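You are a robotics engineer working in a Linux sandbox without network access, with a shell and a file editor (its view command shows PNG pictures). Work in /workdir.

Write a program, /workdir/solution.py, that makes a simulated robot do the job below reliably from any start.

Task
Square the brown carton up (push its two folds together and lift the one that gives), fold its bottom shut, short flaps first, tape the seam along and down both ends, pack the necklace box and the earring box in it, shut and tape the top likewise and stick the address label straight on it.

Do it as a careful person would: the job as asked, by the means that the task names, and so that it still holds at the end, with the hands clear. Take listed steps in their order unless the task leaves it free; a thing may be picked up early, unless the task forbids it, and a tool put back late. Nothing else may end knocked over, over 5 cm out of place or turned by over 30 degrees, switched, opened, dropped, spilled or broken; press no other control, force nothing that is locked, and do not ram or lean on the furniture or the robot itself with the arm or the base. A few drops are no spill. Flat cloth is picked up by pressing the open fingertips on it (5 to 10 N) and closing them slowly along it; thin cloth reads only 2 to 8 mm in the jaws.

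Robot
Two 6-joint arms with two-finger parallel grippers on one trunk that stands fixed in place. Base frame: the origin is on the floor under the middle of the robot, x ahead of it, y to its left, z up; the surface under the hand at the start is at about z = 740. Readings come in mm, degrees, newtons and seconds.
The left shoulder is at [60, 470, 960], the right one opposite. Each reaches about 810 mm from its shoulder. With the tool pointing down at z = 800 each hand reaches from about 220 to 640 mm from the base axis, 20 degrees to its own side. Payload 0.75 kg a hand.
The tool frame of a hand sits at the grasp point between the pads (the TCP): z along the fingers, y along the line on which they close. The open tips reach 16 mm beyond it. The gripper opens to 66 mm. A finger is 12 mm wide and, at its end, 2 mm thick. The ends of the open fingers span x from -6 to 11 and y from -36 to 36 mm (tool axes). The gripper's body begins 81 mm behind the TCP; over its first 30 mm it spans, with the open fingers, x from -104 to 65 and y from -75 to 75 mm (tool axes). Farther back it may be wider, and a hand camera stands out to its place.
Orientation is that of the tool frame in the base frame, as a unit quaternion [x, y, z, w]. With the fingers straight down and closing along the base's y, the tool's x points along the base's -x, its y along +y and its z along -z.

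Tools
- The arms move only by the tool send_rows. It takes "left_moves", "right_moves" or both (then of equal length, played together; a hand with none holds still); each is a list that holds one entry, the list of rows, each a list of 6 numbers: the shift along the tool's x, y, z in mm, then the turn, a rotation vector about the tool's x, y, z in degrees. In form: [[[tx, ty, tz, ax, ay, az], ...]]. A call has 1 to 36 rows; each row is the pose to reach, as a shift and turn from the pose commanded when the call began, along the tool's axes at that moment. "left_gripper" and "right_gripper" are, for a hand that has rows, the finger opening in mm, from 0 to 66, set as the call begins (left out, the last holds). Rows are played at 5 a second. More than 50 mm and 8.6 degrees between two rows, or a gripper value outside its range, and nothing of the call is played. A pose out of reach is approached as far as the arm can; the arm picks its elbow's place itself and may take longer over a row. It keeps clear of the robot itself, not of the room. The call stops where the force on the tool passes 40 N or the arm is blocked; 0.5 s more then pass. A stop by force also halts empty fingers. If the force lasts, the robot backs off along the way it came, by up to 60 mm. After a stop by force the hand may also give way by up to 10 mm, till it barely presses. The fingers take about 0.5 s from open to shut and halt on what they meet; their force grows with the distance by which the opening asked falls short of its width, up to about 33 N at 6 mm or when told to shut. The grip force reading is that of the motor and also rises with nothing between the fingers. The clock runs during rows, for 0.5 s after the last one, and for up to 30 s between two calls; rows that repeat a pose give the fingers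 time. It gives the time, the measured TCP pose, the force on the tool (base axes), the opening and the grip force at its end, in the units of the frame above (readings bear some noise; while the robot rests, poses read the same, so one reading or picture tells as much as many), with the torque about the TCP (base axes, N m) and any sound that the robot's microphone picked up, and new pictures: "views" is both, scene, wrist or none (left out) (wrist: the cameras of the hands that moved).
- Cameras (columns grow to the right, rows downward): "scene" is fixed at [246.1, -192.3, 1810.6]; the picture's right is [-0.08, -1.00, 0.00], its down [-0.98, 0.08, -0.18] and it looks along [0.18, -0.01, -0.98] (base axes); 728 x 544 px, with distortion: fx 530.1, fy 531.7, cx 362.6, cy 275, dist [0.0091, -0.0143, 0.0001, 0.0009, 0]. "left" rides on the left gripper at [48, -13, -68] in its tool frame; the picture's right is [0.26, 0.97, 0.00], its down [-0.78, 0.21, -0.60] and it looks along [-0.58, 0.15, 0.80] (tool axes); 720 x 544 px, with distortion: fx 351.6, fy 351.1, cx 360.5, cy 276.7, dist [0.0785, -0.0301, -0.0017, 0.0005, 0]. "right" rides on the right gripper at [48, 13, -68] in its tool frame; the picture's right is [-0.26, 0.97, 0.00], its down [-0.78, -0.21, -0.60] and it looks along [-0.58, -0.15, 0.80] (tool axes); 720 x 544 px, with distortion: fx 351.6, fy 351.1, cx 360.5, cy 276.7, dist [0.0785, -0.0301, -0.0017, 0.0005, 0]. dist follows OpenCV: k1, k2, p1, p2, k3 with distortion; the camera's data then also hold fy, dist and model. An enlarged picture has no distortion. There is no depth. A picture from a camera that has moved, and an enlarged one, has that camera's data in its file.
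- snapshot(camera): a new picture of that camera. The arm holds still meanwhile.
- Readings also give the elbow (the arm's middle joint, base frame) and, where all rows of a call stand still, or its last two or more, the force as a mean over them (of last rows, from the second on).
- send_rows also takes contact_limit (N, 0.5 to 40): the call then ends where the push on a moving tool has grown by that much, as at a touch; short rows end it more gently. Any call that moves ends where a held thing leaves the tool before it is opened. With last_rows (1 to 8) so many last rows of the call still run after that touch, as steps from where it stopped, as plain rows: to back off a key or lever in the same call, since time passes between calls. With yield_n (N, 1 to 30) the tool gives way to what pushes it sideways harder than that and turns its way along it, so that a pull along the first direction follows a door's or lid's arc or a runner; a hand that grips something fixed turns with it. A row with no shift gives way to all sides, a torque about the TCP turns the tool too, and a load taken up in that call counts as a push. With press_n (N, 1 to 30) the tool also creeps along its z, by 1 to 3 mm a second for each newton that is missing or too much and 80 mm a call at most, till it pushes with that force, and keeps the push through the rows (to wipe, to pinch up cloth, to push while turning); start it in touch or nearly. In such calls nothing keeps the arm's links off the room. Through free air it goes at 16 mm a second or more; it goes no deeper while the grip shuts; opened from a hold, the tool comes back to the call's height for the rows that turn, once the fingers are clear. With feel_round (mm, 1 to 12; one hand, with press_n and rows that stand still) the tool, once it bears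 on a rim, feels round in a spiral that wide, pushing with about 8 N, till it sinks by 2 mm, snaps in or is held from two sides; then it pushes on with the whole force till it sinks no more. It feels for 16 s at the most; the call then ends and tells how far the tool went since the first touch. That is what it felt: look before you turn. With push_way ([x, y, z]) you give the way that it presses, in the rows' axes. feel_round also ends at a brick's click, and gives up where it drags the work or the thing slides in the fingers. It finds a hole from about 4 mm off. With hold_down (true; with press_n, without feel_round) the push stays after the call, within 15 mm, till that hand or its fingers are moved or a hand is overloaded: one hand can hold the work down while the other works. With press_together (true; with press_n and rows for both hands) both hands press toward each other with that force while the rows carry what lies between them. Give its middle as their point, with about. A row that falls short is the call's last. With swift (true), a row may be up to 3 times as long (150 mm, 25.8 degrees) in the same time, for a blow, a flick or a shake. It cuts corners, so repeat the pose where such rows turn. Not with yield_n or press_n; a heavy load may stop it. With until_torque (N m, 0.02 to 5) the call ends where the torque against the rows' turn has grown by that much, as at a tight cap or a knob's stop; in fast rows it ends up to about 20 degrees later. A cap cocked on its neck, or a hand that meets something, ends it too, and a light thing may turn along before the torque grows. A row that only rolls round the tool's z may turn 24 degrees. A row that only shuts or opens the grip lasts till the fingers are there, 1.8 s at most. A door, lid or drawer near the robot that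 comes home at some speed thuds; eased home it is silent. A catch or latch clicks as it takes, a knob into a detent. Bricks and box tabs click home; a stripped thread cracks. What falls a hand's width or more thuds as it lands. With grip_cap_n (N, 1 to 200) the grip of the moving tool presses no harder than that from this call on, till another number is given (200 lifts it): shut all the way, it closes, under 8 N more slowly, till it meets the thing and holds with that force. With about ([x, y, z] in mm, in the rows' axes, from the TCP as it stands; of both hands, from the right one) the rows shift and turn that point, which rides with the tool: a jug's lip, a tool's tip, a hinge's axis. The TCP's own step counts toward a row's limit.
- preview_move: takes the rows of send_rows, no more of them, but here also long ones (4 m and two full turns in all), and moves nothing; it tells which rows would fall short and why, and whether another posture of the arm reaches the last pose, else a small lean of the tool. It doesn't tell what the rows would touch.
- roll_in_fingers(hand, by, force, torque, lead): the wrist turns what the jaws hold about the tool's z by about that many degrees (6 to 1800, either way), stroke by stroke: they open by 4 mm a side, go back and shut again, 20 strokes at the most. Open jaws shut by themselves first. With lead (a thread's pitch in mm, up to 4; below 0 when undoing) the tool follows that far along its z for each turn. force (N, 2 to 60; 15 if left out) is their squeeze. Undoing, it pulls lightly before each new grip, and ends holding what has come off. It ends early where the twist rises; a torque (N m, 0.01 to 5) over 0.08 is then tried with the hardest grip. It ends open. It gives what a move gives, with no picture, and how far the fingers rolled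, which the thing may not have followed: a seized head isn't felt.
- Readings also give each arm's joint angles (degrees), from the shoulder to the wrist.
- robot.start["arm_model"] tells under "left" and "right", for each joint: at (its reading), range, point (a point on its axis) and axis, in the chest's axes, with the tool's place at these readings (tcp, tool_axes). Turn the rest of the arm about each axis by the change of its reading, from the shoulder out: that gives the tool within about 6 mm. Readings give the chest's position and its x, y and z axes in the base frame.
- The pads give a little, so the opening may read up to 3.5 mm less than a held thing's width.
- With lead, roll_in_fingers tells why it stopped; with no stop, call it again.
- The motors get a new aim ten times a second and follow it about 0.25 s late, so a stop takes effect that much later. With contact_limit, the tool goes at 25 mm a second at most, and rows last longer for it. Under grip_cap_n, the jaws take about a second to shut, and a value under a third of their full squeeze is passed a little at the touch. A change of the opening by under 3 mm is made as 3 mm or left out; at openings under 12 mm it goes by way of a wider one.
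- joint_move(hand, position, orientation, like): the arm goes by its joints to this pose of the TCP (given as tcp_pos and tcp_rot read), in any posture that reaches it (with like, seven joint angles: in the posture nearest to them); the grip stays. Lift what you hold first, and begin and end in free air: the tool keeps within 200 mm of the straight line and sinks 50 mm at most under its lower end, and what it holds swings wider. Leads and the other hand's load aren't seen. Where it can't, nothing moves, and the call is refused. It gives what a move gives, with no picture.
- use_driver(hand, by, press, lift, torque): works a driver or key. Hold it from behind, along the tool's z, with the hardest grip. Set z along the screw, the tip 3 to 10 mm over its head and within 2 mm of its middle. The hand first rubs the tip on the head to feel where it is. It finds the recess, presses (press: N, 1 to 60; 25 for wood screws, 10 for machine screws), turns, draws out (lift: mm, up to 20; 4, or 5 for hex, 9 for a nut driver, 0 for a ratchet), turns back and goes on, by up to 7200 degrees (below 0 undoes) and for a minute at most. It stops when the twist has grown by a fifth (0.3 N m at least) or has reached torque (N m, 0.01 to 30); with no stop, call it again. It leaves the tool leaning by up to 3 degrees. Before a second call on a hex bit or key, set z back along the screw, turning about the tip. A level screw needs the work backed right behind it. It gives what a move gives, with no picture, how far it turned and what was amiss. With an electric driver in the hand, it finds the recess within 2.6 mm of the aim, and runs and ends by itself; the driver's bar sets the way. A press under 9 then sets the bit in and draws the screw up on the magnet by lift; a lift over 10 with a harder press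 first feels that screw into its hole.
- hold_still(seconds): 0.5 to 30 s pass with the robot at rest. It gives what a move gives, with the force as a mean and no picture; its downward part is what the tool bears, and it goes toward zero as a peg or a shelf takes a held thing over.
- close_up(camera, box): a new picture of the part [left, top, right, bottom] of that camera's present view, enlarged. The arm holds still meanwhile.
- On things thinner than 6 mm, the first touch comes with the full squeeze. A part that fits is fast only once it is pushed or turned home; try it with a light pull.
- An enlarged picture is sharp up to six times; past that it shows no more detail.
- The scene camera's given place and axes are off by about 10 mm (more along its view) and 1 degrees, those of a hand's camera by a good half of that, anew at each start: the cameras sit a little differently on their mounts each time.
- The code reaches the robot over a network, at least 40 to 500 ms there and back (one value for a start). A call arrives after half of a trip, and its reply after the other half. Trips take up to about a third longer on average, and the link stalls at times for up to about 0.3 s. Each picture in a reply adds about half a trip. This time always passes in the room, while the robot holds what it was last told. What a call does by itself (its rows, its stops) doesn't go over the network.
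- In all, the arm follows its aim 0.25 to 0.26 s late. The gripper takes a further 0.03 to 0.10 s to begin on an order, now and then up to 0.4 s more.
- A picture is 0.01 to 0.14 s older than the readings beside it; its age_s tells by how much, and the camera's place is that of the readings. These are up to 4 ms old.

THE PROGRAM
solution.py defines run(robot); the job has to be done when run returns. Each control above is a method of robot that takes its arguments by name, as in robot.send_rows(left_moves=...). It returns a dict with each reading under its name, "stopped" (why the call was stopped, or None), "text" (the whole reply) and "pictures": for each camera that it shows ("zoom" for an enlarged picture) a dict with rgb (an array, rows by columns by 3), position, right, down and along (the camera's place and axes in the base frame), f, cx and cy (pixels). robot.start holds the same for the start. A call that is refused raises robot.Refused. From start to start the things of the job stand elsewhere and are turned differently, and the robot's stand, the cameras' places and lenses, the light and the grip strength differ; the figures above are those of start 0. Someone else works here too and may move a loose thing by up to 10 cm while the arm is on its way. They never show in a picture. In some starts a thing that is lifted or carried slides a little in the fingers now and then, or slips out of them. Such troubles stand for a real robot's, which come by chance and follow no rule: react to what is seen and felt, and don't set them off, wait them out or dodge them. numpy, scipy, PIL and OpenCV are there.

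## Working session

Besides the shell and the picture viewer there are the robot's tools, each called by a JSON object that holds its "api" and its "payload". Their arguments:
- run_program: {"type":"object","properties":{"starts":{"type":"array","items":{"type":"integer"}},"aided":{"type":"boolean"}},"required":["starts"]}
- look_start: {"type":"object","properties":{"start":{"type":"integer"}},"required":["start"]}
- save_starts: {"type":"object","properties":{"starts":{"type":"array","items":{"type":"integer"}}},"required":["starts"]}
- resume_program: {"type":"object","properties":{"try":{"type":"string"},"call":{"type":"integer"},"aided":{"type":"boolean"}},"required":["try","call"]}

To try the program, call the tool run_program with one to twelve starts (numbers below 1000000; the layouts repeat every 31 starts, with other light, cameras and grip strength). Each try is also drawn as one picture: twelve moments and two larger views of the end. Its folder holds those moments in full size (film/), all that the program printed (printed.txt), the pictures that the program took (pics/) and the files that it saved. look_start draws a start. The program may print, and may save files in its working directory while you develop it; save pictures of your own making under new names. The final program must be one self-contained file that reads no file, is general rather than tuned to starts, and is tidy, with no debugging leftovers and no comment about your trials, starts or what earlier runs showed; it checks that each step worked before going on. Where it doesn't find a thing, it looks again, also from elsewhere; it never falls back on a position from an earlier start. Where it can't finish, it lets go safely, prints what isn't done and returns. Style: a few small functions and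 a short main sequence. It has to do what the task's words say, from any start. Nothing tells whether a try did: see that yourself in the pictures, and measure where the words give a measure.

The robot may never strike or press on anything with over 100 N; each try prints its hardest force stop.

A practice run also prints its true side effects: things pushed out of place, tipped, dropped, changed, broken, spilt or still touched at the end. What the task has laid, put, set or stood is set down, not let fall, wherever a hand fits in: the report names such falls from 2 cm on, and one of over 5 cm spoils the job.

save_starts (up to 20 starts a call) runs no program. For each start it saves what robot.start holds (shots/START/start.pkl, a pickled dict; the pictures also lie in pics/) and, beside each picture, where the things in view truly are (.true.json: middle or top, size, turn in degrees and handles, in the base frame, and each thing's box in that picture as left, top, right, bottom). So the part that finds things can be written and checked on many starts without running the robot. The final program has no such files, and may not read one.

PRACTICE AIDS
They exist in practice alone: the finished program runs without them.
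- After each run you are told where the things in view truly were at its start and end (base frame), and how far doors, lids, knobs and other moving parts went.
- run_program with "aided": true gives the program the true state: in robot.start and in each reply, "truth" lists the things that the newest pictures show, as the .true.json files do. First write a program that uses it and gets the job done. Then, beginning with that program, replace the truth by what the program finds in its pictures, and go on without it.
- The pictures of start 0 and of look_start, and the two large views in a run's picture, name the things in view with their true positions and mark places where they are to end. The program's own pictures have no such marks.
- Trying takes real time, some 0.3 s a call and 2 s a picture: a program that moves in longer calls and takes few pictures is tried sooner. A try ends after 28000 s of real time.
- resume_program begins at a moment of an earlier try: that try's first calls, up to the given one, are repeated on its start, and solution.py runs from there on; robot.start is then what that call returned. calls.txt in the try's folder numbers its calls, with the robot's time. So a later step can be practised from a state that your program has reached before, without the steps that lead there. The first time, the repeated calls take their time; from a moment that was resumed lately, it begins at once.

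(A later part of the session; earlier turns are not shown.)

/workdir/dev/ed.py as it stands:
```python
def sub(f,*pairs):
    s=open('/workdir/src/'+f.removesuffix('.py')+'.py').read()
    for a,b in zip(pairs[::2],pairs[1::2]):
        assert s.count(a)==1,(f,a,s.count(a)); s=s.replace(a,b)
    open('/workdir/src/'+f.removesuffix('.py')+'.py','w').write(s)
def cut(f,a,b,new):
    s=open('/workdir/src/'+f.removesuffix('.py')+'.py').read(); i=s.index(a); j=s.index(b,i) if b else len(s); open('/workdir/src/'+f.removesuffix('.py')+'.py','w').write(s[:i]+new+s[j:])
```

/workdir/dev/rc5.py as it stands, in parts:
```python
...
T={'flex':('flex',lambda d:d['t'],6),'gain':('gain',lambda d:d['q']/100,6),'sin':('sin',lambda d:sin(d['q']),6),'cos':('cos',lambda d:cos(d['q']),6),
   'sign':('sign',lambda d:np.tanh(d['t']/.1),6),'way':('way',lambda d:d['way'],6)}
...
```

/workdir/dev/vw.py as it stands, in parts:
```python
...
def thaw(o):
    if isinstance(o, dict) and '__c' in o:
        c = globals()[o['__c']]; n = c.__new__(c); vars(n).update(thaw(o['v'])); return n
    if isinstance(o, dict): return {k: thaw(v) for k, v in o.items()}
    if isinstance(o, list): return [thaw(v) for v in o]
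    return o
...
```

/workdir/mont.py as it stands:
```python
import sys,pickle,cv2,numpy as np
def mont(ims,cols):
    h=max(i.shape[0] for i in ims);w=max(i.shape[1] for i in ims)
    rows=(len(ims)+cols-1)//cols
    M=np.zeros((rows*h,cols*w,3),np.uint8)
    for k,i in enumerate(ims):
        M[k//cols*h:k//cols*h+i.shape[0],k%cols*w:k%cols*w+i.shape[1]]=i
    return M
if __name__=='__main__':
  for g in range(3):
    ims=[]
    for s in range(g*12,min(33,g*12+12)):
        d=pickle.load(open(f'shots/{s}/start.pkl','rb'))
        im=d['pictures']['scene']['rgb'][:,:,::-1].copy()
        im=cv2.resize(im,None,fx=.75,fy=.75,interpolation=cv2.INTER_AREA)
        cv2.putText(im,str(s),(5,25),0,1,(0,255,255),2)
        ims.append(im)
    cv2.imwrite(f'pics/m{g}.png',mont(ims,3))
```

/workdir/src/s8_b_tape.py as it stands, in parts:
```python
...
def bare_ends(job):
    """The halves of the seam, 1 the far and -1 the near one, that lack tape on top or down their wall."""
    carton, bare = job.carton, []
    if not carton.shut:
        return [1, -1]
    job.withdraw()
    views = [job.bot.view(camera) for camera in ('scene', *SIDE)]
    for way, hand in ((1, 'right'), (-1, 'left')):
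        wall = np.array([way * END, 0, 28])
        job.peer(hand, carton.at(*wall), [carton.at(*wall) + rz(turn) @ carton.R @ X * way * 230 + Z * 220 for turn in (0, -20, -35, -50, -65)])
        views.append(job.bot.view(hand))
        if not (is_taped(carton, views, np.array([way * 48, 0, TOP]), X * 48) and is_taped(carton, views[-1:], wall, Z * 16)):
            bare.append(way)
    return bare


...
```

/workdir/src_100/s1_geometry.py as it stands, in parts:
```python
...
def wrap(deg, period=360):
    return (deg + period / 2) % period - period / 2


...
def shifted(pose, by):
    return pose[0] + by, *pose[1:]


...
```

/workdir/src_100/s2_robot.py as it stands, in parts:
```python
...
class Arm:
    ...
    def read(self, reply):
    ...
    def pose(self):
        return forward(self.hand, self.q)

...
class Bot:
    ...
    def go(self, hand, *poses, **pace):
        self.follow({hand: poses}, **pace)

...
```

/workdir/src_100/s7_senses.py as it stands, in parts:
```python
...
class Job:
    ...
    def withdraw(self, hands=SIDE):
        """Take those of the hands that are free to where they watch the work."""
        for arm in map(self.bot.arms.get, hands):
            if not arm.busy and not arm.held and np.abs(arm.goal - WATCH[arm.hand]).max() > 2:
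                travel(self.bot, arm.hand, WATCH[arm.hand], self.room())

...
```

```bash
cd /workdir; cat src/s8_a_carton.py | sed -n 330,562p; cat src/s9_main.py
```

```text
    bot.go('right', right(110, height=30), speed=8)
    leave(job, ['right'], *(sheared(carton, shear) for shear in (92, 66, 40, 2)), height=40)


def flap_grip(carton, side, depth, along, slant, flip):
    """Jaws on the free edge of a long flap."""
    hinge, axes = carton.flap(side, carton.upper[side])
    return carton.at(*hinge + axes @ [0, along, FLAP - depth]), carton.R @ axes @ rx(slant) @ frame(-Z, X * flip)


def move_by_flap(job, side, ways, slants):
    """Take the carton by a long flap with the right hand and move it along the best of the ways."""
    bot = job.bot

    def planner(carton):
        room, options = job.room('carton'), {}
        for way in ways(carton):
            tight = 2 * lack(clearance(way[1:-1], room[len(SURROUNDINGS):]), 20)
            for key in itertools.product((0, -20), slants, (1, -1)):
                options[(tight, way[-1], *key)] = ([flap_grip(way[0], side, -25, *key)] + [flap_grip(step, side, 11, *key) for step in way]
                                                   + [flap_grip(way[-1], side, -30, *key)])
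        return [Plan('right', options, 44, room, cost=lambda tight, *_: tight)]

    carton, plan = engage(job, 'carton', planner)
    bot.go('right', plan.poses[1], speed=8)
    bot.settle('right')
    bot.grip('right', 0)
    if not 1 < bot.right.opening < 6:
        raise Trouble('the flap is not between the fingers')
    bot.go('right', *plan.poses[2:-2], speed=12)
    bot.go('right', plan.poses[-2], speed=6)
    bot.grip('right', 30)
    bot.go('right', plan.poses[-1], speed=10)
    leave(job, ['right'], plan.key[1], height=30)


def stand_up(job):
    """Tip the lying carton onto its top flaps."""
    def ways(carton):
        for x, y in itertools.product({max(x, job.front + 70) for x in (385, 415)}, (-110, -160, -220, -280)):
            yield [step.but(R=step.R @ rx(-angle)).placed(step.place, lift).folded([1], bend) for angle, lift, bend in
                   ((0, 0, -8), (10, 55, -4), (25, 100, 0), (45, 120, 0), (65, 120, 0), (90, 100, 0), (90, 47, 0))
                   for step in blend(carton, np.array([x, y, max(carton.yaw, -88)]), [angle / 90])]

    move_by_flap(job, 1, ways, (-20, -10, 0, 10, 20))


def carry(job, place):
    move_by_flap(job, 3, lambda carton: [[carton] + blend(carton, place, lift=22) + [carton.placed(place)]], (-10, 0, 10, 20))


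# ---------------------------------------------------------------- moving the carton between two hands

def clasp(job, way, grasp, keys, openings):
    """Press on both short walls and move the carton through the poses of a way."""
    bot = job.bot

    def planner(carton):
        steps = way(carton)
        stages = [(steps[0], 20)] + [(step, 0) for step in steps] + [(steps[-1], 20)]
        rooms = [job.room('carton') + step.boxes() for step, _ in stages]
        return [Plan(hand, {key: [grasp(step, hand, *key, gap) for step, gap in stages] for key in keys[hand]},
                     openings[hand], rooms) for hand in SIDE]

    def move(part, gap, force=0, speed=6):
        bot.follow({plan.hand: [grasp(step, plan.hand, *plan.key, gap, force) for step in part] for plan in plans},
                   speed=speed, turn=4)

    carton, *plans = engage(job, 'carton', planner)
    steps, inward = way(carton), 0
    move(steps[:1], 3)
    for _ in range(4):
        move(steps[:1], -inward, 13)
        slack = np.mean([SIDE[hand] * (arm.pose[0] - arm.aim[0]) @ carton.R[:, 0] for hand, arm in bot.arms.items()])
        if slack < 1:
            break
        inward += slack
    else:
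        raise Trouble('the carton is not between the hands')
    move(steps[1:-1], -inward, 13, 9)
    move(steps[-1:], -inward, 13)
    move(steps[-1:], 0)
    move(steps[-1:], 20, speed=8)
    return steps[-1]


def on_end(carton, hand, R, z, gap, force):
    outward = -SIDE[hand] * carton.R[:, 0]
    return tip_at(carton.at(0, 0, z) + outward * (END + gap), R, outward * force)


def slide_shut(job, place):
    """Carry the carton level when its flaps give no hold."""
    def grasp(carton, hand, slant, roll, gap, force=0):
        return on_end(carton, hand, aimed(carton.yaw + 180 * (hand == 'right') + slant[0], slant[1], roll), -5, gap + 3, force)

    def way(carton):
        return [carton] + blend(carton, place, lift=20) + [carton.placed(place)]

    def move(slants):
        return clasp(job, way, grasp, {hand: list(itertools.product(slants[hand], (0, 180))) for hand in SIDE}, {'left': 0, 'right': 0})

    slants = {'left': [(-40, 35), (-14, 60), (-25, 13), (0, 10)], 'right': [(-20, 35), (0, 60), (-20, 13), (0, 10)]}
    try:
        end = move(slants)
    except NoWay:
        end = move({hand: slants[hand] + [(-45, 13), (-45, 30), (-55, 20), (-35, 50), (-20, 60)] for hand in SIDE})
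    leave(job, SIDE, end)


def somersault(carton, place):
    """The carton, standing or lying on its side, on its way till it stands upside down at a place."""
    first, way = 90 * carton.lying, -1 if carton.R[2, 1] > .7 else 1
    stages = ((20, 18), (45, 20), (70, 40), (90, 60), (110, 50), (135, 35), (160, 30), (180, 25), (180, 0))
    return [step.but(R=step.R @ rx(way * (first - angle))).resting().moved(Z * lift, np.eye(3))
            for angle, lift in ((first, 0), (first, 15)) + stages[3 * carton.lying:]
            for step in blend(carton, place, [ramp(angle, 90, 160)])]


def spindle(carton, hand, flip, roll, gap, force=0):
    """The left fingertips as a fixed point to turn about; the open right hand as a chuck that turns the carton."""
    if hand == 'left':
        return on_end(carton, hand, aimed(carton.yaw, 13, roll), -13, gap + 3, force)
    tilt = np.interp(carton.R[2, 2], (-1, -.9, .7, 1), (-10, -4, 3, 15))
    return on_end(carton, hand, carton.R @ ry(-tilt) @ frame(-X, Y * flip), -13, gap + 5 * abs(sin(tilt)), force)


def turn_over(job):
    if not job.carton.lying:
        bring_carton(job, job.turning_place)
    keys = {'left': [(1, 0), (1, 180)], 'right': [(1, 0), (-1, 0)]}
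    end = clasp(job, partial(somersault, place=job.turning_place), spindle, keys, {'left': 0, 'right': 66})
    leave(job, SIDE, *end.but(R=rz(end.yaw)).variants()[:3])


# ---------------------------------------------------------------- folding the flaps

def push_plan(job, carton, hand, side, stages, bearings, dips, room=()):
    """Closed fingertips through stages (the flap's angle; out, along and up on it), clear of the other hand's half."""
    outward = carton.R @ carton.wall(side)[1][:, 0]
    room = job.room('carton') + [Box(carton.centre - outward * 100 + Z * 200, frame(outward, Z), (260, 400, 200)), *room]
    first, last = stages[0][0], stages[-1][0]
    options = {(bearing, dip, roll): [tip_at(carton.on_flap(side, *stage), aimed(
        heading(-outward) + bearing, dip[0] + (dip[1] - dip[0]) * (stage[0] - first) / (last - first), roll)) for stage in stages]
        for bearing in bearings for dip in dips for roll in (0, 90, 180, -90)}
    return Plan(hand, options, 0, [room + carton.folded([side], stage[0]).boxes() for stage in stages])


def fold_plan(job, carton, hand, side, last, along=0, room=()):
    angles = np.linspace(min(carton.upper[side], 45), last, 8)
    stages = [(angles[0], 27, along, 55)] + [(angle, CARD / 2, along, 55) for angle in angles]
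    dips = ((45, 60), (55, 70), (60, 80)) if last > 100 else ((35, 45), (45, 55), (55, 65))
    return push_plan(job, carton, hand, side, stages, (-40, -20, 0, 20, 40, 55, 70), dips, room)


def fold_short_flaps(job):
    carton, *plans = engage(job, 'carton', lambda carton: [fold_plan(job, carton, 'left', 2, 122), fold_plan(job, carton, 'right', 0, 122)])
    push_flaps(job, plans)
    leave(job, SIDE, carton.folded(SHORT_FLAPS, 62), height=80)


def crimp(job, side):
    """Squeeze a short flap down toward its wall till the crease has set."""
    bot = job.bot

    def planner(carton):
        Q = carton.R @ rz(90 * side)
        options = {(y, lean, flip): [tip_at(carton.centre + Q @ [x, y, z], Q @ frame(-Z, X * flip) @ ry(-lean))
                                     for x, z in ((98, 109), (94, 16), (102, 16))]
                   for y in (-20, 0, 20) for lean in (0, 10, 20, -10, -20) for flip in (1, -1)}
        return [Plan('right', options, 66, job.room('carton') + carton.folded([side], None).boxes())]

    carton, plan = engage(job, 'carton', planner)
    bot.go('right', *plan.poses[1:], speed=10)
    with suppress(Dropped):
        bot.grip('right', 14)
    bot.wait(12)
    bot.grip('right', 66)
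    leave(job, ['right'], carton.folded([side], 88), height=95)


def spread_long_flaps(job):
    """Bend the long flaps outward, to make room for the gripper."""
    def planner(carton):
        return [push_plan(job, carton, hand, side, [(first, -24, 0, 105), (first, -24, 0, 58)] + [
            (angle, -10, 0, 58) for angle in np.linspace(first, -48, 4)[1:]], range(-90, 91, 30), ((55, 55), (65, 65), (75, 75)))
            for hand, side in zip(SIDE, LONG_FLAPS) for first in [carton.upper[side]]]

    carton, *plans = engage(job, 'carton', planner)
    push_flaps(job, plans)
    job.bot.follow({plan.hand: [shifted(plan.poses[-1], Z * 50 - carton.R[:, 1] * SIDE[plan.hand] * 12)] for plan in plans}, speed=10)
    leave(job, SIDE, carton.folded(LONG_FLAPS, -15), height=30)


def bear_down(job, force):
    """Have the left hand press on the carton where it is, and stay there."""
    p, R = job.bot.left.aim
    job.bot.go('left', (p, R, wrench(Z * force, R @ [4, 0, 16])), speed=4)
    job.bot.left.busy = True


def seam_plan(job, carton):
    """The open left hand comes in over the flap that has sprung up and lands astride the seam, clear of the gun's way."""
    carton = carton.folded(range(4), 90)
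    room = job.room('carton') + carton.boxes() + gun_room(carton, (15, 66, 25), (15, 110, 25))
    return Plan('left', {(bearing, dip, roll): [tip_at(carton.at(-70, y, TOP + z), aimed(carton.yaw + bearing, dip, roll))
                                                for y, z in ((16, 77), (16, 47), (8, 22), (0, 0))]
                         for bearing in (0, -15, -30) for dip in (38, 45, 52, 60) for roll in (0, 180)}, 66, room)


def shut_long_flaps(job):
    """Fold both long flaps and leave the right hand on its own."""
    def planner(carton):
        return [fold_plan(job, carton, 'left', 1, 92), fold_plan(job, carton, 'right', 3, 92, 12, seam_plan(job, carton).boxes())]

    carton, *plans = engage(job, 'carton', planner)
    push_flaps(job, plans)
    job.bot.right.busy = True
    rise(job.bot, ['left'], 80)
    job.things['carton'] = carton.folded([0, 2, 3], 90).folded([1], 45)


def hold_flaps(job):
    """Leave the left hand holding both long flaps shut."""
    bot = job.bot
    carton, plan = engage(job, 'carton', lambda carton: [seam_plan(job, carton)])
    bot.go('left', *plan.poses[1:], speed=8)
    bear_down(job, 13)
    hands, bot.right.busy = ['right'] * bot.right.busy, False
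    if not leave(job, hands, carton.folded(range(4), 90), height=80).shut:
        raise Trouble('the long flaps do not stay shut under the hand')


# ---------------------------------------------------------------- the job

def until(job, done, action, *arguments, tries=3):
    """Repeat an action till its result is seen."""
    for _ in range(tries):
        if done():
            return
        action(job, *arguments)
    if not done():
        raise Trouble(f'{action.__name__.replace("_", " ")} did not work')


def get_ready(job):
    for hand in SIDE:
        job.bot.jump(hand)
    job.things.clear()
    job.leaflet = calibrate(job.bot, 50 * job.retries)
    job.fixed.append(job.leaflet)
    job.survey()


def make_room(job):
    choose_places(job)
    clear_the_way(job)


def bring_carton(job, place):
    until(job, lambda: not job.carton.lying, stand_up)
    within = (15, 5) if job.retries else (30, 9)
    until(job, lambda: near(job.carton, place, *within), carry if job.carton.upper[3] < 30 else slide_shut, place)


def square_carton(job):
    if job.carton.shear < 20:
        until(job, lambda: near(job.carton, job.squaring_place, 18, 7), drag_flat)
    until(job, lambda: abs(job.carton.shear - 90) < 12, square_up)


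def shut_and_tape(job, place):
    bring_carton(job, place)
    if min(job.carton.upper[1::2]) < 30:
        until(job, lambda: min(job.carton.upper[::2]) > 50, fold_short_flaps)
        for side in SHORT_FLAPS:
            crimp(job, side)
            until(job, lambda: job.carton.upper[side] > 80, crimp, side)
    bare = bare_ends(job)
    if 1 in bare:
        tape_far_half(job)
    if -1 in bare:
        tape_near_half(job)
    if bare:
        put_gun_down(job)
        job.measure(job.carton)
        if bare_ends(job):
            raise Trouble('a part of the seam has no tape')


def turn_carton(job):
    until(job, lambda: job.carton.lower[0], turn_over)


def pack_boxes(job):
    for item, side in zip(ITEMS, (1, -1)):
        if item.name not in job.packed:
            bring_carton(job, job.top_place)
            until(job, lambda: max(job.carton.upper[1::2]) < -7, spread_long_flaps)
            pack_item(job, item.name, side)


def shut_top(job):
    job.gun_rest = job.gun_home
    shut_and_tape(job, job.top_place)


def put_gun_back(job):
    until(job, lambda: not job.things['tape gun'].upside_down, flip_gun)
    bring_gun(job, job.gun_rest.place)


def stick_label(job):
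    if not job.label:
        if not job.bot.left.held:
            bring_carton(job, job.top_place)
            peel_label(job)
        lay_label(job)
    press_label(job)


STEPS = [('find the things', get_ready), ('make room', make_room), ('square the carton up', square_carton),
         ('fold and tape the bottom', lambda job: shut_and_tape(job, job.bottom_place)),
         ('turn the carton over', turn_carton), ('pack the two boxes', pack_boxes),
         ('fold and tape the top', shut_top), ('put the tape gun back', put_gun_back), ('stick the label on', stick_label)]


def let_go(job):
    """End all pressing and take the hands away. What they carry stays in them."""
    bot = job.bot
    for hand, arm in bot.arms.items():
        bot.jump(hand)
        if arm.held and arm.opening < 15 and not isinstance(arm.held, Label):
            job.things[arm.held.name], arm.held = arm.held.moved(*arm.pose).variants()[0], None
        arm.busy = False
        if not arm.held and 1 < arm.opening < 60:
            with suppress(Trouble):
                bot.grip(hand, min(66, arm.opening + 35))
    for hand, arm in bot.arms.items():
        if isinstance(arm.held, Gun):
            park_gun(job)
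        elif np.abs(arm.goal - WATCH[hand]).max() > 5:
            with suppress(Trouble):
                bot.go(hand, shifted(arm.aim, -25 * arm.aim[1][:, 2] * (not arm.held)), speed=8)
            with suppress(Trouble):
                rise(bot, [hand], 120 if arm.held else 70)
    job.withdraw()


def put_down(job):
    """Lay down the tape gun or a box that a hand still carries."""
    if job.bot.right.held:
        put_gun_down(job)
    if isinstance(job.bot.left.held, Item):
        set_item_down(job)


def recover(job):
    """After a mishap, free the hands and find everything again."""
    let_go(job)
    for name in ('carton', 'tape gun'):
        if name in job.things:
            job.find(job.things[name])
    for item in [thing for thing in job.things.values() if isinstance(thing, Item)]:
        find_item(job, item)
    put_down(job)
    if job.gun_home:
        put_gun_back(job)


def attempt(job, step, most=6):
    for job.retries in range(most):
        try:
            if job.retries:
                recover(job)
            return step(job)
        except Trouble as trouble:
            if job.retries == most - 1:
                raise
            print(f'Trying again: {trouble}.')


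def run(robot):
    job = Job(robot)
    for done, (_, step) in enumerate(STEPS):
        try:
            attempt(job, step)
        except Exception as trouble:
            for action in (let_go, put_down):
                with suppress(Trouble):
                    action(job)
            print(f'Stopped: {trouble}. Not done: {", ".join(what for what, _ in STEPS[done:])}.')
            return
    print('The carton is packed, taped and labelled.')
```

```bash
cd /workdir; cat src/s2_robot.py; sed -n '/^def route/,/^class Plan/p' src/s3_room.py; grep -h "feel_table" runs/100_*/log.txt | cut -c1-200; sed -n 170,186p runs/100_start12/calls.txt | cut -c1-250
```

```text
# ---------------------------------------------------------------- moving and looking

class Arm:
    """An arm in true poses: its readings and commands are corrected for its offsets and footing, for sag and friction."""

    def __init__(self, hand):
        self.hand, self.command = hand, None
        self.offsets, self.bias, self.way, self.load = np.zeros((4, 6))
        self.mount, self.footing = np.zeros((2, 5))
        self.held, self.busy, self.felt = None, False, 0

    def read(self, reply):
        hand = self.hand
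        self.told = np.array(reply[hand + '_tcp_pos']), Rotation.from_quat(reply[hand + '_tcp_rot']).as_matrix()
        coarse = np.delete(np.array(reply[hand + '_joint angles'], float), 2)
        fine = inverse(hand, self.told, coarse)
        self.raw = fine if fine is not None and np.abs(fine - coarse).max() < 1 else coarse
        self.q = on_footing(hand, self.raw + self.offsets, self.footing)
        self.opening = reply[hand + '_opening']

    @property
    def pose(self):
        return forward(self.hand, self.q)

    @property
    def aim(self):
        return forward(self.hand, self.goal)

    def cargo(self):
        """What it holds, as boxes in the tool's frame."""
        return self.held.boxes() if self.held else []

    def stand(self):
        """Stop pushing against the friction in shoulder and elbow, which reads as a force on the tool."""
        self.way[1:3] = 0

    def order(self, q, load=np.zeros(6)):
        """Make q the goal and give the pose to command for it."""
        self.way = np.clip(self.way + (q - self.goal) / .15, -1, 1)
        self.goal, self.load = q, load
        if self.held:
            load = load + wrench(-Z * self.held.weight, self.aim[1] @ self.held.at(*self.held.middle))
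        raw = on_footing(self.hand, q, -self.footing) - self.offsets
        return forward(self.hand, raw + joint_lag(self.hand, q, self.way, load) + self.bias)


class Bot:
    """Both arms, the cameras and the microphone."""

    def __init__(self, robot):
        self.robot, self.sounds, self.scene_error, self.whole_views, self.at_rest = robot, [], np.zeros(6), {}, True
        self.arms = {hand: Arm(hand) for hand in SIDE}
        self.left, self.right = self.arms.values()
        for arm in self.arms.values():
            arm.read(robot.start)

    def call(self, control, **arguments):
        try:
            reply = getattr(self.robot, control)(**arguments)
        except self.robot.Refused as refusal:
            raise NoWay(f'{control} was refused: {refusal}') from None
        self.at_rest = control not in ('send_rows', 'joint_move')
        if 'left_tcp_pos' in reply:
            for arm in self.arms.values():
                arm.read(reply)
        self.sounds += (reply.get('heard') or '').replace(',', ' ').split()
        return reply

    def jump(self, hand, q=None):
        """Go to q by the joints, or stay. Afterwards the commanded pose is known."""
        arm = self.arms[hand]
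        arm.goal, arm.bias = arm.q, np.zeros(6)
        q = arm.q if q is None else q
        p, R = arm.command = arm.order(q)
        try:
            self.call('joint_move', hand=hand, position=p.tolist(), like=np.insert(q - arm.offsets, 2, 0).tolist(),
                      orientation=Rotation.from_matrix(R).as_quat().tolist())
        except NoWay:
            arm.goal, arm.command = arm.q, arm.told

    def play(self, commands, grips=None, **options):
        """Send commanded poses, a list for each hand that moves, in rows that the robot accepts."""
        rows = {hand: [self.arms[hand].command] for hand in commands}
        for step in zip(*commands.values()):
            pairs = [(row[-1], pose) for row, pose in zip(rows.values(), step)]
            parts = 1 + int(max(max(norm(a[0] - b[0]) / 48, angle_between(a[1], b[1]) / 8.2) for a, b in pairs))
            for row, (a, b) in zip(rows.values(), pairs):
                row += [between(a, b, (k + 1) / parts) for k in range(parts)]
        for first in range(1, max(map(len, rows.values()), default=0), 36):
            arguments = {hand + '_gripper': opening for hand, opening in (grips or {}).items()}
            for hand, row in rows.items():
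                (p0, R0), poses = self.arms[hand].command, row[first:first + 36]
                arguments[hand + '_moves'] = [[[*R0.T @ (p - p0), *np.degrees(turn_between(R0, R))] for p, R in poses]]
            try:
                stop = self.call('send_rows', **arguments, **options)['stopped']
            except NoWay as refusal:
                stop = str(refusal)
            if stop:
                for hand in SIDE:
                    self.jump(hand)
                raise (Dropped if 'left the tool' in stop else Trouble)(stop.split(';')[0])
            for hand, row in rows.items():
                self.arms[hand].command = row[first:first + 36][-1]

    def follow(self, paths, speed=20, turn=5):
        """Move straight through poses, at so many mm and degrees a row. A pose's third part is its expected load."""
        last = {hand: (*self.arms[hand].aim, self.arms[hand].load, self.arms[hand].goal) for hand in paths}
        steps = {hand: [] for hand in paths}
        for stage in zip(*paths.values()):
            pairs = [(last[hand], (*pose, np.zeros(6))[:3]) for hand, pose in zip(paths, stage)]
            parts = max(max(norm(a[0] - b[0]) / speed, angle_between(a[1], b[1]) / turn, norm(a[2] - b[2]) / 2)
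                        for a, b in pairs)
            for hand, (a, b) in zip(paths, pairs):
                q = a[3]
                for t in np.linspace(0, 1, int(parts) + 2)[1:]:
                    q = inverse(hand, between(a, b, t), q)
                    if q is None or (q < LOWEST).any() or (q > HIGHEST).any():
                        raise NoWay(f'the {hand} hand does not reach {b[0].round()}')
                    steps[hand].append((q, a[2] + (b[2] - a[2]) * t))
                last[hand] = (*b, q)
        self.play({hand: [self.arms[hand].order(*step) for step in way] for hand, way in steps.items()})

    def go(self, hand, *poses, **pace):
        self.follow({hand: poses}, **pace)

    def swing(self, goals, grips=None):
        """Move each hand's joints evenly to its goal."""
        rows = 1
        for hand, q in goals.items():
            poses = [forward(hand, step) for step in np.linspace(self.arms[hand].goal, q, 13)]
            rows = max(rows, *(12 * max(norm(a[0] - b[0]) / 34, angle_between(a[1], b[1]) / 6.5)
                               for a, b in zip(poses, poses[1:])))
        ways = {hand: [*np.linspace(self.arms[hand].goal, q, int(rows) + 2)[1:], q] for hand, q in goals.items()}
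        self.play({hand: [self.arms[hand].order(q) for q in way] for hand, way in ways.items()}, grips)

    def grip(self, hand, opening, force=200):
        arm = self.arms[hand]
        self.play({hand: [arm.command] * 2}, {hand: opening}, **({'grip_cap_n': force} if opening < arm.opening else {}))

    def wait(self, seconds):
        self.call('hold_still', seconds=seconds)

    def settle(self, hand, within=1.2):
        """In free air, take out what the joints still lack of their goal."""
        arm = self.arms[hand]
        for _ in range(3):
            miss = arm.goal - arm.q
            if norm(arm.aim[0] - arm.pose[0]) < within and np.abs(miss).max() < .6:
                return
            large = np.abs(miss) > .06
            arm.bias = arm.bias + np.where(large & (miss * arm.way > 0), miss * .9, 0)
            arm.way = np.where(large, np.sign(miss), arm.way)
            self.play({hand: [arm.order(arm.goal, arm.load)] * 2})

    def feel_table(self, hand, pose):
        """Lower a hand onto the table, which it ought to touch in the pose, and note by how much that is off."""
        arm = self.arms[hand]
        for height in range(8, -25, -4):
            self.go(hand, shifted(pose, Z * height), speed=4)
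            arm.felt = arm.pose[0][2] - pose[0][2]
            if arm.felt - height > 7:
                return self.go(hand, shifted(pose, Z * (arm.felt + 8)), speed=6)
        raise Trouble('the table is not felt')

    def view(self, camera='scene', box=None):
        """A picture, taken once the soft arms have come to rest."""
        if not self.at_rest:
            self.wait(1)
        if box is None:
            picture = self.call('snapshot', camera=camera)['pictures'][camera]
        else:
            picture = self.call('close_up', camera=camera, box=[int(v) for v in box])['pictures']['zoom']
        arm = self.arms.get(camera)
        view = View(picture, camera, arm and arm.raw)
        view.eye = view.corrected(arm.mount, arm.offsets, arm.footing) if arm else view.corrected(self.scene_error)
        view.arms = {hand: (arm.q, arm.opening) for hand, arm in self.arms.items()}
        if box is None:
            self.whole_views[camera] = view
        return view


class View:
    """A picture, freed of distortion, and its camera. The eye is the camera's true place and axes."""

    def __init__(self, picture, camera, q):
        self.camera, self.q = camera, q
        self.K = np.array([[picture['f'], 0, picture['cx']], [0, picture.get('fy', picture['f']), picture['cy']], Z])
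        self.rgb = cv2.undistort(picture['rgb'], self.K, np.array(picture.get('dist', np.zeros(5)), float))
        self.size = np.array(self.rgb.shape[1::-1])
        axes = Rotation.from_matrix(np.column_stack([picture[k] for k in ('right', 'down', 'along')])).as_matrix()
        self.eye = self.told = np.array(picture['position'], float), axes

    def corrected(self, mount, offsets=None, footing=None):
        place, axes = self.told
        if self.q is None:
            return place + mount[:3], Rotation.from_rotvec(np.radians(mount[3:])).as_matrix() @ axes
        (p0, R0), (p1, R1) = forward(self.camera, self.q), stood(self.camera, forward(self.camera, self.q + offsets), footing)
        return p1 + R1 @ (R0.T @ (place - p0) + mount[:3]), R1 @ rx(mount[3]) @ ry(mount[4]) @ R0.T @ axes

    def pixels(self, points, eye=None):
        place, axes = eye or self.eye
        seen = (np.asarray(points, float) - place) @ axes @ self.K.T
        return np.clip(seen[..., :2] / np.maximum(seen[..., 2:], 1e-3), -1e4, 1e4)

    def rays(self, pixels, eye=None):
        return np.column_stack([pixels, np.ones(len(pixels))]) @ np.linalg.inv(self.K).T @ (eye or self.eye)[1].T

    def on_plane(self, pixels, point, normal=Z, eye=None):
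        place, rays = (eye or self.eye)[0], self.rays(pixels, eye)
        return place + rays * ((point - place) @ normal / (rays @ normal))[:, None]

    def sample(self, points, image=None):
        """The picture, or a map of its size, at a grid of points in the room."""
        return cv2.remap(self.rgb if image is None else image, self.pixels(points).astype(np.float32), None, cv2.INTER_LINEAR)

    def box_round(self, points):
        uv = self.pixels(points)
        return np.r_[np.clip(uv.min(0), 0, self.size - 40), np.clip(uv.max(0), 40, self.size)]


def route(hand, a, b, opening, room, load=None):
    """Joint angles to pass on a free way from a to b."""
    ends = [(q, clearances(hand, q, opening, room, load) - 3) for q in (a, b)]

    def free(u, v):
        for t in sorted(np.linspace(0, 1, int(np.abs(v - u) @ SWEEP / 30) + 2)[1:], key=lambda t: abs(t - .6)):
            q = u + (v - u) * t
            need = np.minimum(25, np.minimum(*(gap + np.abs(q - end) @ SWEEP * .04 for end, gap in ends)))
            if (clearances(hand, q, opening, room, load) < need).any():
                return False
        return True

    def raised(q, by):
        up = inverse(hand, shifted(forward(hand, q), by * Z), q)
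        if joint_margin(up) > 2 and np.abs(up - q).max() < 60:
            return up
        return np.clip(q - [0, by / 8, 0, 0, 0, 0], LOWEST + 2, HIGHEST - 2)

    for via in [[]] + [[raised(q, by) for q in qs] for by in (60, 130, 220) for qs in ((a,), (b,), (a, b))]:
        if all(free(u, v) for u, v in zip([a] + via, via + [b])):
            return via + [b]
    way = random_route(a, b, free)
    if way is None:
        raise NoWay(f'the {hand} arm has no free way')
    short = []
    while len(way) > 1:
        way = way[next(i for i in range(len(way) - 1, 0, -1) if i == 1 or free(way[0], way[i])):]
        short.append(way[0])
    return short


def random_route(a, b, free):
    """Grow trees of free steps from both ends till they meet."""
    rng, trees = np.random.default_rng(0), ([[a]], [[b]])

    def nearest(tree, q):
        return min(tree, key=lambda way: np.abs(way[-1] - q) @ SWEEP)

    for k in range(1500):
        aim = a + (b - a) * rng.random() + rng.normal([0, -15, 0, 0, 0, 0], [25, 25, 25, 40, 35, 40])
        aim = np.clip(aim, LOWEST + 3, HIGHEST - 3)
        way = nearest(trees[k % 2], aim)
        step = aim - way[-1]
        q = way[-1] + step * min(1, rng.choice([60, 200, 500]) / (np.abs(step) @ SWEEP))
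        if free(way[-1], q):
            trees[k % 2].append(way + [q])
            rest = nearest(trees[1 - k % 2], q)
            if free(q, rest[-1]):
                return (way + [q] + rest[::-1])[::1 - 2 * (k % 2)]
    return None


def bulk(arm):
    """An arm and what it holds, as boxes in the room."""
    return arm_boxes(arm.hand, arm.goal, arm.opening) + [box.moved(*arm.aim) for box in arm.cargo()]


def skin(boxes, step=20):
    return np.vstack([box.skin(step) for box in boxes])


def travel(bot, hand, q, room, opening=None):
    """Take an arm to q, clear of the room and of the other arm."""
    arm, room = bot.arms[hand], room + bulk(bot.arms[other(hand)])
    load, opening = (skin(arm.cargo()), None) if arm.held else (None, opening)
    for via in route(hand, arm.goal, q, arm.opening if opening is None else opening, room, load):
        bot.swing({hand: via}, None if opening is None else {hand: opening})
    if np.abs(arm.q - q).max() > 12:
        bot.jump(hand, q)


def rise(bot, hands, height):
    """Lift hands straight up, or also toward their shoulders as far as their reach asks."""
    def above(arm):
        home = unit((shoulder(arm.hand) - arm.aim[0]) * [1, 1, 0])
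        poses = [shifted(arm.aim, Z * height + home * back) for back in range(0, 96, 12)]
        return next((pose for pose in poses if joint_margin(inverse(arm.hand, pose, arm.goal)) > 4), arm.aim)

    bot.follow({hand: [above(bot.arms[hand])] for hand in hands}, speed=12)


211 376s     force right 35 J3 118 ['feel_table', 'square_up']
184 317s TROUBLE Trouble('stopped in row 1 (right hand): the force on the tool passed its limit at 40 N (the readings are from after the stop)') ['square_carton:2353', 'square_up:1702', 'feel_table:37
230 411s     force right 32 J3 113 ['feel_table', 'square_up']
179 325s     force left 29 J3 93 ['feel_table', 'square_up']
192 324s     force right 36 J3 113 ['feel_table', 'square_up']
183 417s     force right 29 J3 119 ['feel_table', 'square_up']
158 313s     force right 35 J3 109 ['feel_table', 'square_up']
170 299.6 s close_up
171 303.4 s send_rows
172 304.3 s send_rows
173 305.1 s send_rows
174 305.8 s send_rows
175 306.6 s send_rows
176 307.8 s send_rows
177 311.0 s send_rows
178 311.8 s send_rows
179 312.7 s send_rows
180 313.7 s send_rows
181 314.7 s send_rows
182 315.8 s send_rows
183 316.6 s joint_move
184 317.4 s joint_move
185 319.0 s hold_still
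186 319.0 s snapshot
```

```bash
cd /workdir; cat src/dv_b1.py src/dv_hooks.py; sed -n '/^class Log/,/^def /p' dev/lib0.py | head -50; ls runs/100_start12; cat mkr mks
```

```text
_lift = lift_fold
def lift_fold(bot, left, right, angles, *a):
    _lift(bot, left, right, angles, *a)
    if angles[-1] in (15, 31):
        bot.view(); T = bot.robot.last; w = T.get('left wall') or T.get('right wall') or {}
        note(bot.robot, '    sq', angles[-1], a, w.get('now'), T.get('brown carton', {}).get('centre'), 'give %.1f' % (norm(bot.left.pose[0] - bot.right.pose[0]) - norm(bot.left.aim[0] - bot.right.aim[0])),
             'felt %.1f %.1f' % (bot.left.felt, bot.right.felt), *(f'{h[0]}e{a.pose[0]-a.aim[0]}' for h, a in bot.arms.items()))
_call = Bot.call
def call(self, control, **k):
    r = _call(self, control, **k)
    if control == 'send_rows':
        for h in SIDE:
            f = norm(r.get(h + '_wrist_force', 0))
            if f > 29: note(self.robot, '    force', h, round(f), 'J3', round(self.arms[h].q[2]), [c for c in callers() if c not in ('play', 'follow', 'go', 'roll', 'call')][:2])
    return r
Bot.call = call
_fit_errors = fit_errors
def fit_errors(first, matches, middle):
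    r = _fit_errors(first, matches, middle)
    if len(matches) > 2:
        note(THE_LOG, '    calib', ''.join(v.camera[0] for v, _, _ in matches), 'miss %.2f' % r[2], r[1].centre, *(np.round(np.concatenate(r[0][h]), 2).tolist() for h in SIDE), r[0]['scene'],
             'moved', [round(float(norm(forward(v.camera, v.q)[1].T @ (v.told[0] - forward(v.camera, v.q)[0]) - camera_mount(v.camera)[0])), 1) for v, _, _ in matches[:-1]])
    return r
_follow = Bot.follow
def follow(self, paths, **k):
    _follow(self, paths, **k); f = sys._getframe(1)
    if f.f_code.co_name == 'move' and f.f_locals.get('force'):
        c = f.f_locals['part'][-1]
        note(self.robot, '    clasp', len(f.f_locals['part']), 'gap %.1f' % f.f_locals['gap'], 'slack %.1f' % np.mean([SIDE[h] * (a.pose[0] - a.aim[0]) @ c.R[:, 0] for h, a in self.arms.items()]))
Bot.follow = follow
# ---- DEV HOOKS
import pickle, time, copy, traceback, os
np.set_printoptions(precision=1, suppress=True, linewidth=200)
class Log:
    def __init__(self, robot):
        self.robot = robot; self.start = robot.start; self.Refused = robot.Refused; self.n = 0; self.truth = {}; self.t = robot.start.get('t', 0); self.views = []
        self.took(robot.start)
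    def took(self, r):
        if 'truth' in r: self.last = {t['name'].replace('brown carton ', ''): t for t in r['truth']}; self.truth.update(self.last)
        if r.get('t'): self.t = r['t']
    def __getattr__(self, name):
        def f(**kw):
            try: r = getattr(self.robot, name)(**kw)
            finally: self.n += 1
            self.took(r); self.reply = r
            if r.get('stopped'): print(f'  STOP {self.t:.0f}s call {self.n}', str(r['stopped'])[:90])
            if 'short' in r['text']: print(f'  SHORT {self.t:.0f}s call {self.n}', [l[:150] for l in r['text'].split('\n') if 'short' in l])
            return r
        return f
_view = Bot.view
def _logged_view(self, camera='scene', box=None):
    v = _view(self, camera, box); log = self.robot
    if isinstance(log, Log):
        d = dict(vars(v)); d['rgb'] = None; d.update(truth=copy.deepcopy(getattr(log, 'last', {})), zoom=box is not None, call=log.n, tag=getattr(log, 'tag', ''), t=log.t)
        log.views.append(d); v.index = len(log.views)-1
    return v
Bot.view = _logged_view
def dump_views(log): pickle.dump(log.views, open('views.pkl', 'wb'))
class Log:
    def __init__(self, robot):
        self.robot = robot; self.start = robot.start; self.Refused = robot.Refused; self.calls = []
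    def __getattr__(self, name):
        def f(**kw):
            r = getattr(self.robot, name)(**kw)
            self.calls.append((name, kw, {k: v for k, v in r.items() if k != 'pictures'}))
            extra={k: v for k, v in r.items() if not k.startswith(('stopped', 'left', 'right', 'chest')) and k not in ('stops so far', 'taken', 't', 'text', 'pictures', 'truth', 'stopped')}
            if extra: print('  EXTRA', r.get('t'), name, str(extra)[:300])
            return r
        return f
    def save(self, extra=None):
        pickle.dump((self.calls, extra), open('log.pkl', 'wb'))
calls.txt
cps.pkl
film
film.png
fits.pkl
log.txt
pics
printed.txt
solution.py
views.pkl
#!/bin/sh
# ./mkr [RUN CALL] ; env LAST, RECOVER
cd /workdir; R=None; [ -n "$1" ] && R="('$1', $2)"
(cat src/s[0-9]_*.py src/dv_hooks.py src/dv_run.py; echo "RESUME = $R; LAST = ${LAST:-len(STEPS)}; RECOVER = ${RECOVER:-2}"; [ -n "$EXTRA" ] && cat src/dv_$EXTRA.py) > solution.py; python3 -m py_compile solution.py
#!/bin/sh
cd /workdir; cat src/s[0-9]_*.py $(for f in "$@"; do echo src/dv_$f.py; done) > solution.py; python3 -m py_compile solution.py
```

```bash
cd /workdir; python3 - <<'E'
exec(open('dev/ed.py').read())
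sub('s2_robot','''        for height in range(8, -25, -4):
            self.go(hand, shifted(pose, Z * height), speed=4)
            arm.felt = arm.pose[0][2] - pose[0][2]
            if arm.felt - height > 7:
''','''        for height in np.arange(7, -25, -2.5):
            before = arm.pose[0][2]
            self.go(hand, shifted(pose, Z * height), speed=4)
            arm.felt = arm.pose[0][2] - pose[0][2]
            if arm.felt - height > 4.5 and before - arm.pose[0][2] < 1.2:
''')
sub('s8_b_tape','''            bare.append(way)
''','''            bare.append(way)
    job.withdraw()
''')
E
W=210 ./lg 100_start1 335 425 | grep -v " plan "; echo ...; W=210 ./lg 100_start1 490 760 | grep -v " plan " | cut -c1-200; cat runs/100_start1/printed.txt | cut -c1-250
```

```text
336 F33 e<hold_flaps [390 -87 -49] q0.75 s1.5 rls err [2.5 5.6 -0.5] yaw 0.3 shear 87/88 flaps [93,39,99,92]/[97,39,96,90]
344 F34 l<hold_flaps [391 -88 -48] q0.71 s2.2 rls err [4.1 3.8 -1.2] yaw 0.8 shear 88.5/88.1 flaps [90,92,90,90]/[97,90,96,90]
344 DRAG_GUN
348 F35 e<drag_gun tape g [489 -610 1] q0.73 s0.9 rs err [1.9 2.7 -0.1]
357 TROUBLE Dropped('stopped in row 21 (right hand): the held thing left the tool') ['shut_and_tape:2365','tape_far_half:2167','ready_gun:2078','take_gun:2023','go:340','follow:2667','follow:337','play:317']
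361 views 128 {'brown carton': ([328,-140,866],-49,90),'necklace box': ([359,249,755],-180,0),'earring box': ([284,247,757],1,0),'red tape gun': ([498,-477,769],27,0)}
361 RECOVER
373 F36 find<recover [394 -86 -48] q0.75 s2.7 rls err [5 3.1 -0.5] yaw 0.5 shear 88.5/None flaps [93,54,87,54]/[97,53,-,53]
377 F38 find<recover tape g [505 -477 27] q0.69 s1.4 lsls no truth
379 F39 find<find_item neckla [360 256 -90] q0.84 s1.7 rs err [1.4 6.6 0 ]
379 packed necklace box False (array([-274.1,196.2,-110.5]),-42,0)
381 F40 find<find_item earrin [286 254 -89] q0.81 s2 rs err [2.1 7 -0.1]
381 packed earring box False (array([-322.3,138.7,-108.5]),-41,0)
381 DRAG_GUN
386 F41 e<drag_gun tape g [505 -476 28] q0.77 s1.6 rls err [7 1.5 0.6]
399 F42 find<release_gun tape g [489 -610 5] q0.77 s1.9 rls err [4.3 0.5 0.7]
400 BARE_ENDS
400 TAPE_FAR_HALF
400 SHUT_LONG_FLAPS
406 F43 e<shut_long_flaps [394 -85 -48] q0.62 s1.9 rls err [4 4.3 -0.5] yaw 1.1 shear 84/87.5 flaps [93,54,87,51]/[97,53,96,53]
408 HOLD_FLAPS
409 force left 32 J3 37 ['swing','travel']
416 F44 e<hold_flaps [391 -85 -49] q0.73 s1.5 rls err [2.7 5 -0.5] yaw 0.4 shear 87/87.5 flaps [93,54,99,92]/[97,53,96,90]
424 F45 l<hold_flaps [395 -85 -47] q0.69 s2.3 rls err [5.5 4 -1.2] yaw 1.6 shear 87/87.5 flaps [90,92,90,90]/[97,90,96,90]
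424 DRAG_GUN
...
491 F52 tape_near_half<shut_and_tape [391 -78 -49] q0.72 s1.7 ls err [4 3.9 -0.5] yaw 0.5 shear 88.5/87.5 flaps [90,92,90,92]/[97,90,96,90]
492 force right 31 J3 51 ['tape_near_half','shut_and_tape']
497 roll (-88,64.25) rips 1 e [1.3 -3.3 6.4] op 21.8
498 roll (-88,64.25) rips 1 e [0.9 -5.1 2.4] op 21.8
499 roll (30,64.25) rips 3 e [-4 -5.2 2.4] op 21.8
501 PUT_GUN_DOWN
504 TROUBLE Dropped('stopped in row 11 (right hand): the held thing left the tool') ['shut_and_tape:2369','put_gun_down:2032','go:340','follow:2667','follow:337','play:317']
508 views 172 {'brown carton': ([310,-95,866],-55,90),'necklace box': ([359,249,755],-180,0),'earring box': ([284,247,757],1,0),'red tape gun': ([330,-278,769],-80,0)}
508 RECOVER
520 F54 find<recover [378 -49 -55] q0.64 s2.8 rlsrls err [3 5.3 -0.5] yaw 0.5 shear 87/87.5 flaps [90,92,90,92]/[97,-,96,90]
525 F56 find<recover tape g [355 -350 85] q0.28 s0.7 rlsls no truth
530 F58 search<find tape g [335 -274 -81] q0.78 s0.7 ls no truth
532 F59 find<find_item neckla [360 256 -90] q0.86 s1.5 rs err [1 6.9 -0.5]
532 packed necklace box False (array([-253.4,157.3,-110.5]),-35,0)
534 F60 find<find_item earrin [286 253 -89] q0.83 s1.9 rs err [2.1 5.8 -0.1]
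534 packed earring box False (array([-295.2,95 ,-108.5]),-34,0)
534 DRAG_GUN
539 F61 e<drag_gun tape g [333 -275 -78] q0.64 s1.6 rls err [2.9 2.9 1.9]
542 TROUBLE Trouble('stopped in row 6 (right hand): the force on the tool passed its limit at 40 N (the readings are from after the stop)') ['recover:2452','put_gun_back:2394','bring_gun:2000','move_g
546 views 198 {'brown carton': ([321,-87,866],-55,90),'necklace box': ([359,249,755],-180,0),'earring box': ([284,247,757],1,0),'red tape gun': ([330,-278,769],-80,0)}
546 RECOVER
555 F62 find<recover [389 -40 -54] q0.63 s2.9 rls err [2.7 4.9 -0.5] yaw 0.5 shear 87/87.5 flaps [90,92,90,92]/[97,-,96,90]
557 F63 find<recover tape g [335 -274 -82] q0.80 s0.8 ls no truth
559 F64 find<find_item neckla [360 258 -90] q0.85 s1.2 rs err [0.6 8.7 0.5]
559 packed necklace box False (array([-253 ,143.7,-110.5]),-36,0)
561 F65 find<find_item earrin [286 254 -89] q0.81 s1.9 rs err [2.1 6.8 -0.1]
561 packed earring box False (array([-295 ,81.5,-108.5]),-35,0)
561 DRAG_GUN
566 F66 e<drag_gun tape g [333 -275 -78] q0.62 s1.8 rls err [2.5 2.7 1.7]
580 F67 find<release_gun tape g [488 -612 4] q0.75 s1.3 rls err [4.1 0.9 2.2]
581 SLIDE_SHUT
588 F68 e<clasp [384 -40 -55] q0.64 s2.2 rls err [-1.9 5.6 -0.5] yaw 0.2 shear 90/87.5 flaps [90,92,90,89]/[97,90,96,90]
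590 clasp 1 gap 0 slack 1.3
591 clasp 1 gap -1.3 slack -0
592 clasp 4 gap -1.3 slack 0
593 clasp 1 gap -1.3 slack -0
603 F69 l<slide_shut [399 -83 -51] q0.58 s2.8 rls err [5.7 4 -0.5] yaw -0.1 shear 88.5/None flaps [90,92,90,92]/[97,-,-,90]
603 BARE_ENDS
609 taped [48 0 52.2] True view 225
609 taped [108.5 0 28 ] True view 225
612 taped [-48 0 52.2] True view 226
612 taped [-108.5 0 28 ] True view 226
612 == 4 turn the over
612 TURN_OVER
612 SLIDE_SHUT
620 F70 e<clasp [394 -85 -50] q0.65 s1.9 rls err [0.2 2 -0.5] yaw 0.9 shear 87/87.5 flaps [90,92,90,92]/[97,90,96,90]
622 clasp 1 gap 0 slack 1.3
623 clasp 1 gap -1.3 slack 0.1
624 clasp 4 gap -1.3 slack -0.7
625 clasp 1 gap -1.3 slack -0.8
634 F71 l<slide_shut [414 -89 -88] q0.56 s2.6 rls err [4.2 4.2 -0.5] yaw 0.4 flaps [90,92,90,89]/[97,90,-,90]
642 F72 e<clasp [411 -90 -88] q0.61 s1.8 rls err [0.7 3 -0.5] yaw 0.3 shear 87/87.5 flaps [90,92,90,89]/[97,90,96,90]
644 clasp 1 gap 0 slack -0.6
646 clasp 9 gap 0 slack -0.2
647 clasp 1 gap 0 slack -0.4
657 F73 l<turn_over [407 -86 -87] q0.65 s2.7 rls err [4.4 4.9 0.2] yaw 0.8 shear 91.5/None flaps [0,0,0,0]/[0,-,-,0]
657 == 5 pack the two boxes
657 CARRY
662 F74 e<move_by_flap [407 -88 -88] q0.64 s1.8 rls err [4.4 3.2 0.2] yaw 0.2 shear 91.5/87.6 flaps [0,0,0,0]/[0,-1,0,0]
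674 F75 l<move_by_flap [396 -41 -50] q0.74 s2.9 rls err [1.9 4.2 0.2] yaw 1.4 shear 91.5/None flaps [0,-3,0,0]/[-,-,0,0]
674 SPREAD_LONG_FLAPS
680 F76 e<spread_long_flaps [397 -41 -50] q0.70 s1.2 rls err [3.7 4.1 0.2] yaw 0.9 shear 91.5/87.6 flaps [-3,-3,-3,0]/[0,-1,0,0]
689 F77 l<spread_long_flaps [410 -26 -51] q0.71 s2.9 rls err [3.1 5 0.2] yaw -0.4 flaps [0,-15,0,-15]/[-,-,0,-15]
689 PICK_ITEM necklace box
694 F78 e<pick_item neckla [360 258 -90] q0.86 s1.7 rls err [1.3 8.7 0.2]
700 F79 pick_item<pack_item neckla [362 247 -90] q0.68 s1.1 rls err [3.4 -2 0.1]
700 TROUBLE Lost('the necklace box has moved') ['pack_boxes:2384','pack_item:1552','pick_item:1493']
703 views 257 {'brown carton': ([464,20,792],-51,90),'necklace box': ([359,249,755],-180,0),'earring box': ([284,247,757],1,0)}
703 RECOVER
712 F80 find<recover [409 -26 -51] q0.73 s2.9 rls err [2.6 4.8 0.2] yaw -0.2 flaps [0,-18,0,-15]/[-,-,0,-15]
714 F81 find<recover tape g [488 -613 4] q0.80 s1.2 ls no truth
719 F82 find<find_item neckla [360 256 -90] q0.92 s1.5 rs err [0.9 6.8 0.1]
719 packed necklace box False (array([-246.1,133.5,-37.2]),-39,0)
724 F83 find<find_item earrin [284 254 -89] q0.85 s2 rs err [0.2 6.8 -0.1]
724 packed earring box False (array([-291.6,73.8,-35.2]),-38,0)
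724 CARRY
729 F84 e<move_by_flap [409 -27 -51] q0.72 s1.9 rls err [3.4 3.6 0.2] yaw 0.4 shear 93/87.6 flaps [0,-18,0,-15]/[0,-16,0,-15]
741 F85 l<move_by_flap [394 -39 -49] q0.71 s2.9 rls err [2.1 4.3 0.2] yaw -0.3 flaps [0,-18,0,-15]/[-,-,0,-15]
741 PICK_ITEM necklace box
746 F86 e<pick_item neckla [360 258 -90] q0.87 s1.6 rls err [1.2 8.6 -0.2]
754 F87 pick_item<pack_item neckla [362 244 -90] q0.64 s1.2 rls err [3.3 -4.6 -0.3]
754 TROUBLE Lost('the necklace box has moved') ['pack_boxes:2384','pack_item:1552','pick_item:1493']
757 views 287 {'brown carton': ([447,10,792],-49,90),'necklace box': ([359,249,755],-180,0),'earring box': ([284,247,757],1,0)}
757 RECOVER
  STOP 703s call 355 stopped in row 21 (right hand): the held thing left the tool; the commanded pose is now th
  call 357 ['go', 'follow', 'follow', 'play']
Trying again: stopped in row 21 (right hand): the held thing left the tool.
  STOP 996s call 502 stopped in row 11 (right hand): the held thing left the tool; the commanded pose is now th
  call 504 ['go', 'follow', 'follow', 'play']
Trying again: stopped in row 11 (right hand): the held thing left the tool.
  STOP 1065s call 540 stopped in row 6 (right hand): the force on the tool passed its limit at 40 N (the reading
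  call 542 ['go', 'follow', 'follow', 'play']
Trying again: stopped in row 6 (right hand): the force on the tool passed its limit at 40 N (the readings are from after the stop).
  SHORT 1161s call 597 ["left hand out of reach, approached as far as the arm can: row 7 (row 7: the arm can't take that pose from this posture; short by 10.0 mm and 1.0 degre"]
  SHORT 1246s call 636 ["right hand out of reach, approached as far as the arm can: row 22 (row 22: the arm can't take that pose from this posture; short by 8.0 mm and 3.0 deg"]
  SHORT 1246s call 637 ["right hand out of reach, approached as far as the arm can: row 1 (row 1: the arm can't take that pose from this posture; short by 22.0 mm and 5.0 degr"]
  call 700 ['pack_boxes', 'pack_item', 'pick_item']
Trying again: the necklace box has moved.
  call 754 ['pack_boxes', 'pack_item', 'pick_item']
Trying again: the necklace box has moved.
ALL STEPS RAN
calls 1085 robot s 2064 real s 2634 cpu 235 MB 696
```

```bash
cd /workdir; cat > /tmp/a.py <<'E'
exec(open('dev/vw.py').read())
for d in sorted(glob.glob('runs/100_*')+glob.glob('runs/09[5-9]_*')):
    try: F=pickle.load(open(d+'/fits.pkl','rb'))
    except Exception: continue
    out=[]
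    for idx,g,r,reach,turn,who in F:
        if 'pick_item' in who[:3] and 'engage' not in who[:3]:
            g=thaw(g)[0]; r=thaw(r); x=g.R.T@(r.centre-g.centre); out.append(f'{g.name[0]} {x[0]:.0f},{x[1]:.0f},{wrap(r.yaw-g.yaw):.0f}')
    if out: print(d[5:],' | '.join(out))
E
python3 /tmp/a.py
```

```text
100_start0 e -0,-0,0 | n -1,-0,0 | n 0,-0,0 | e 0,-4,0
100_start1 n 3,2,0 | e -2,-1,0 | n 11,2,-0 | n 13,2,-0 | n -1,0,-1 | e 0,0,1
100_start11 n 1,0,0 | e -0,-0,0
100_start12 n -0,1,0 | n -7,-1,0 | e 2,2,-1
100_start16 n 1,-0,-0 | n -0,-1,-1 | e -0,0,0
100_start17 n -0,1,0 | n -0,0,0 | e -1,-1,-0
100_start19 n 1,-5,0 | e 3,-2,0 | n 3,1,2 | e -3,1,0
100_start21 n 0,-0,0 | n 61,-37,-0 | n 0,0,0 | n 0,0,0 | e -0,-0,-1
100_start24 n 2,-0,-0 | e 1,-0,0
100_start27 n 0,-0,-0 | n 0,-0,0 | e 2,5,0
100_start5 n 1,-1,-0 | n 3,0,0 | e -1,0,0
100_start9 e -0,0,0 | n -7,0,0 | e 0,-0,0
```

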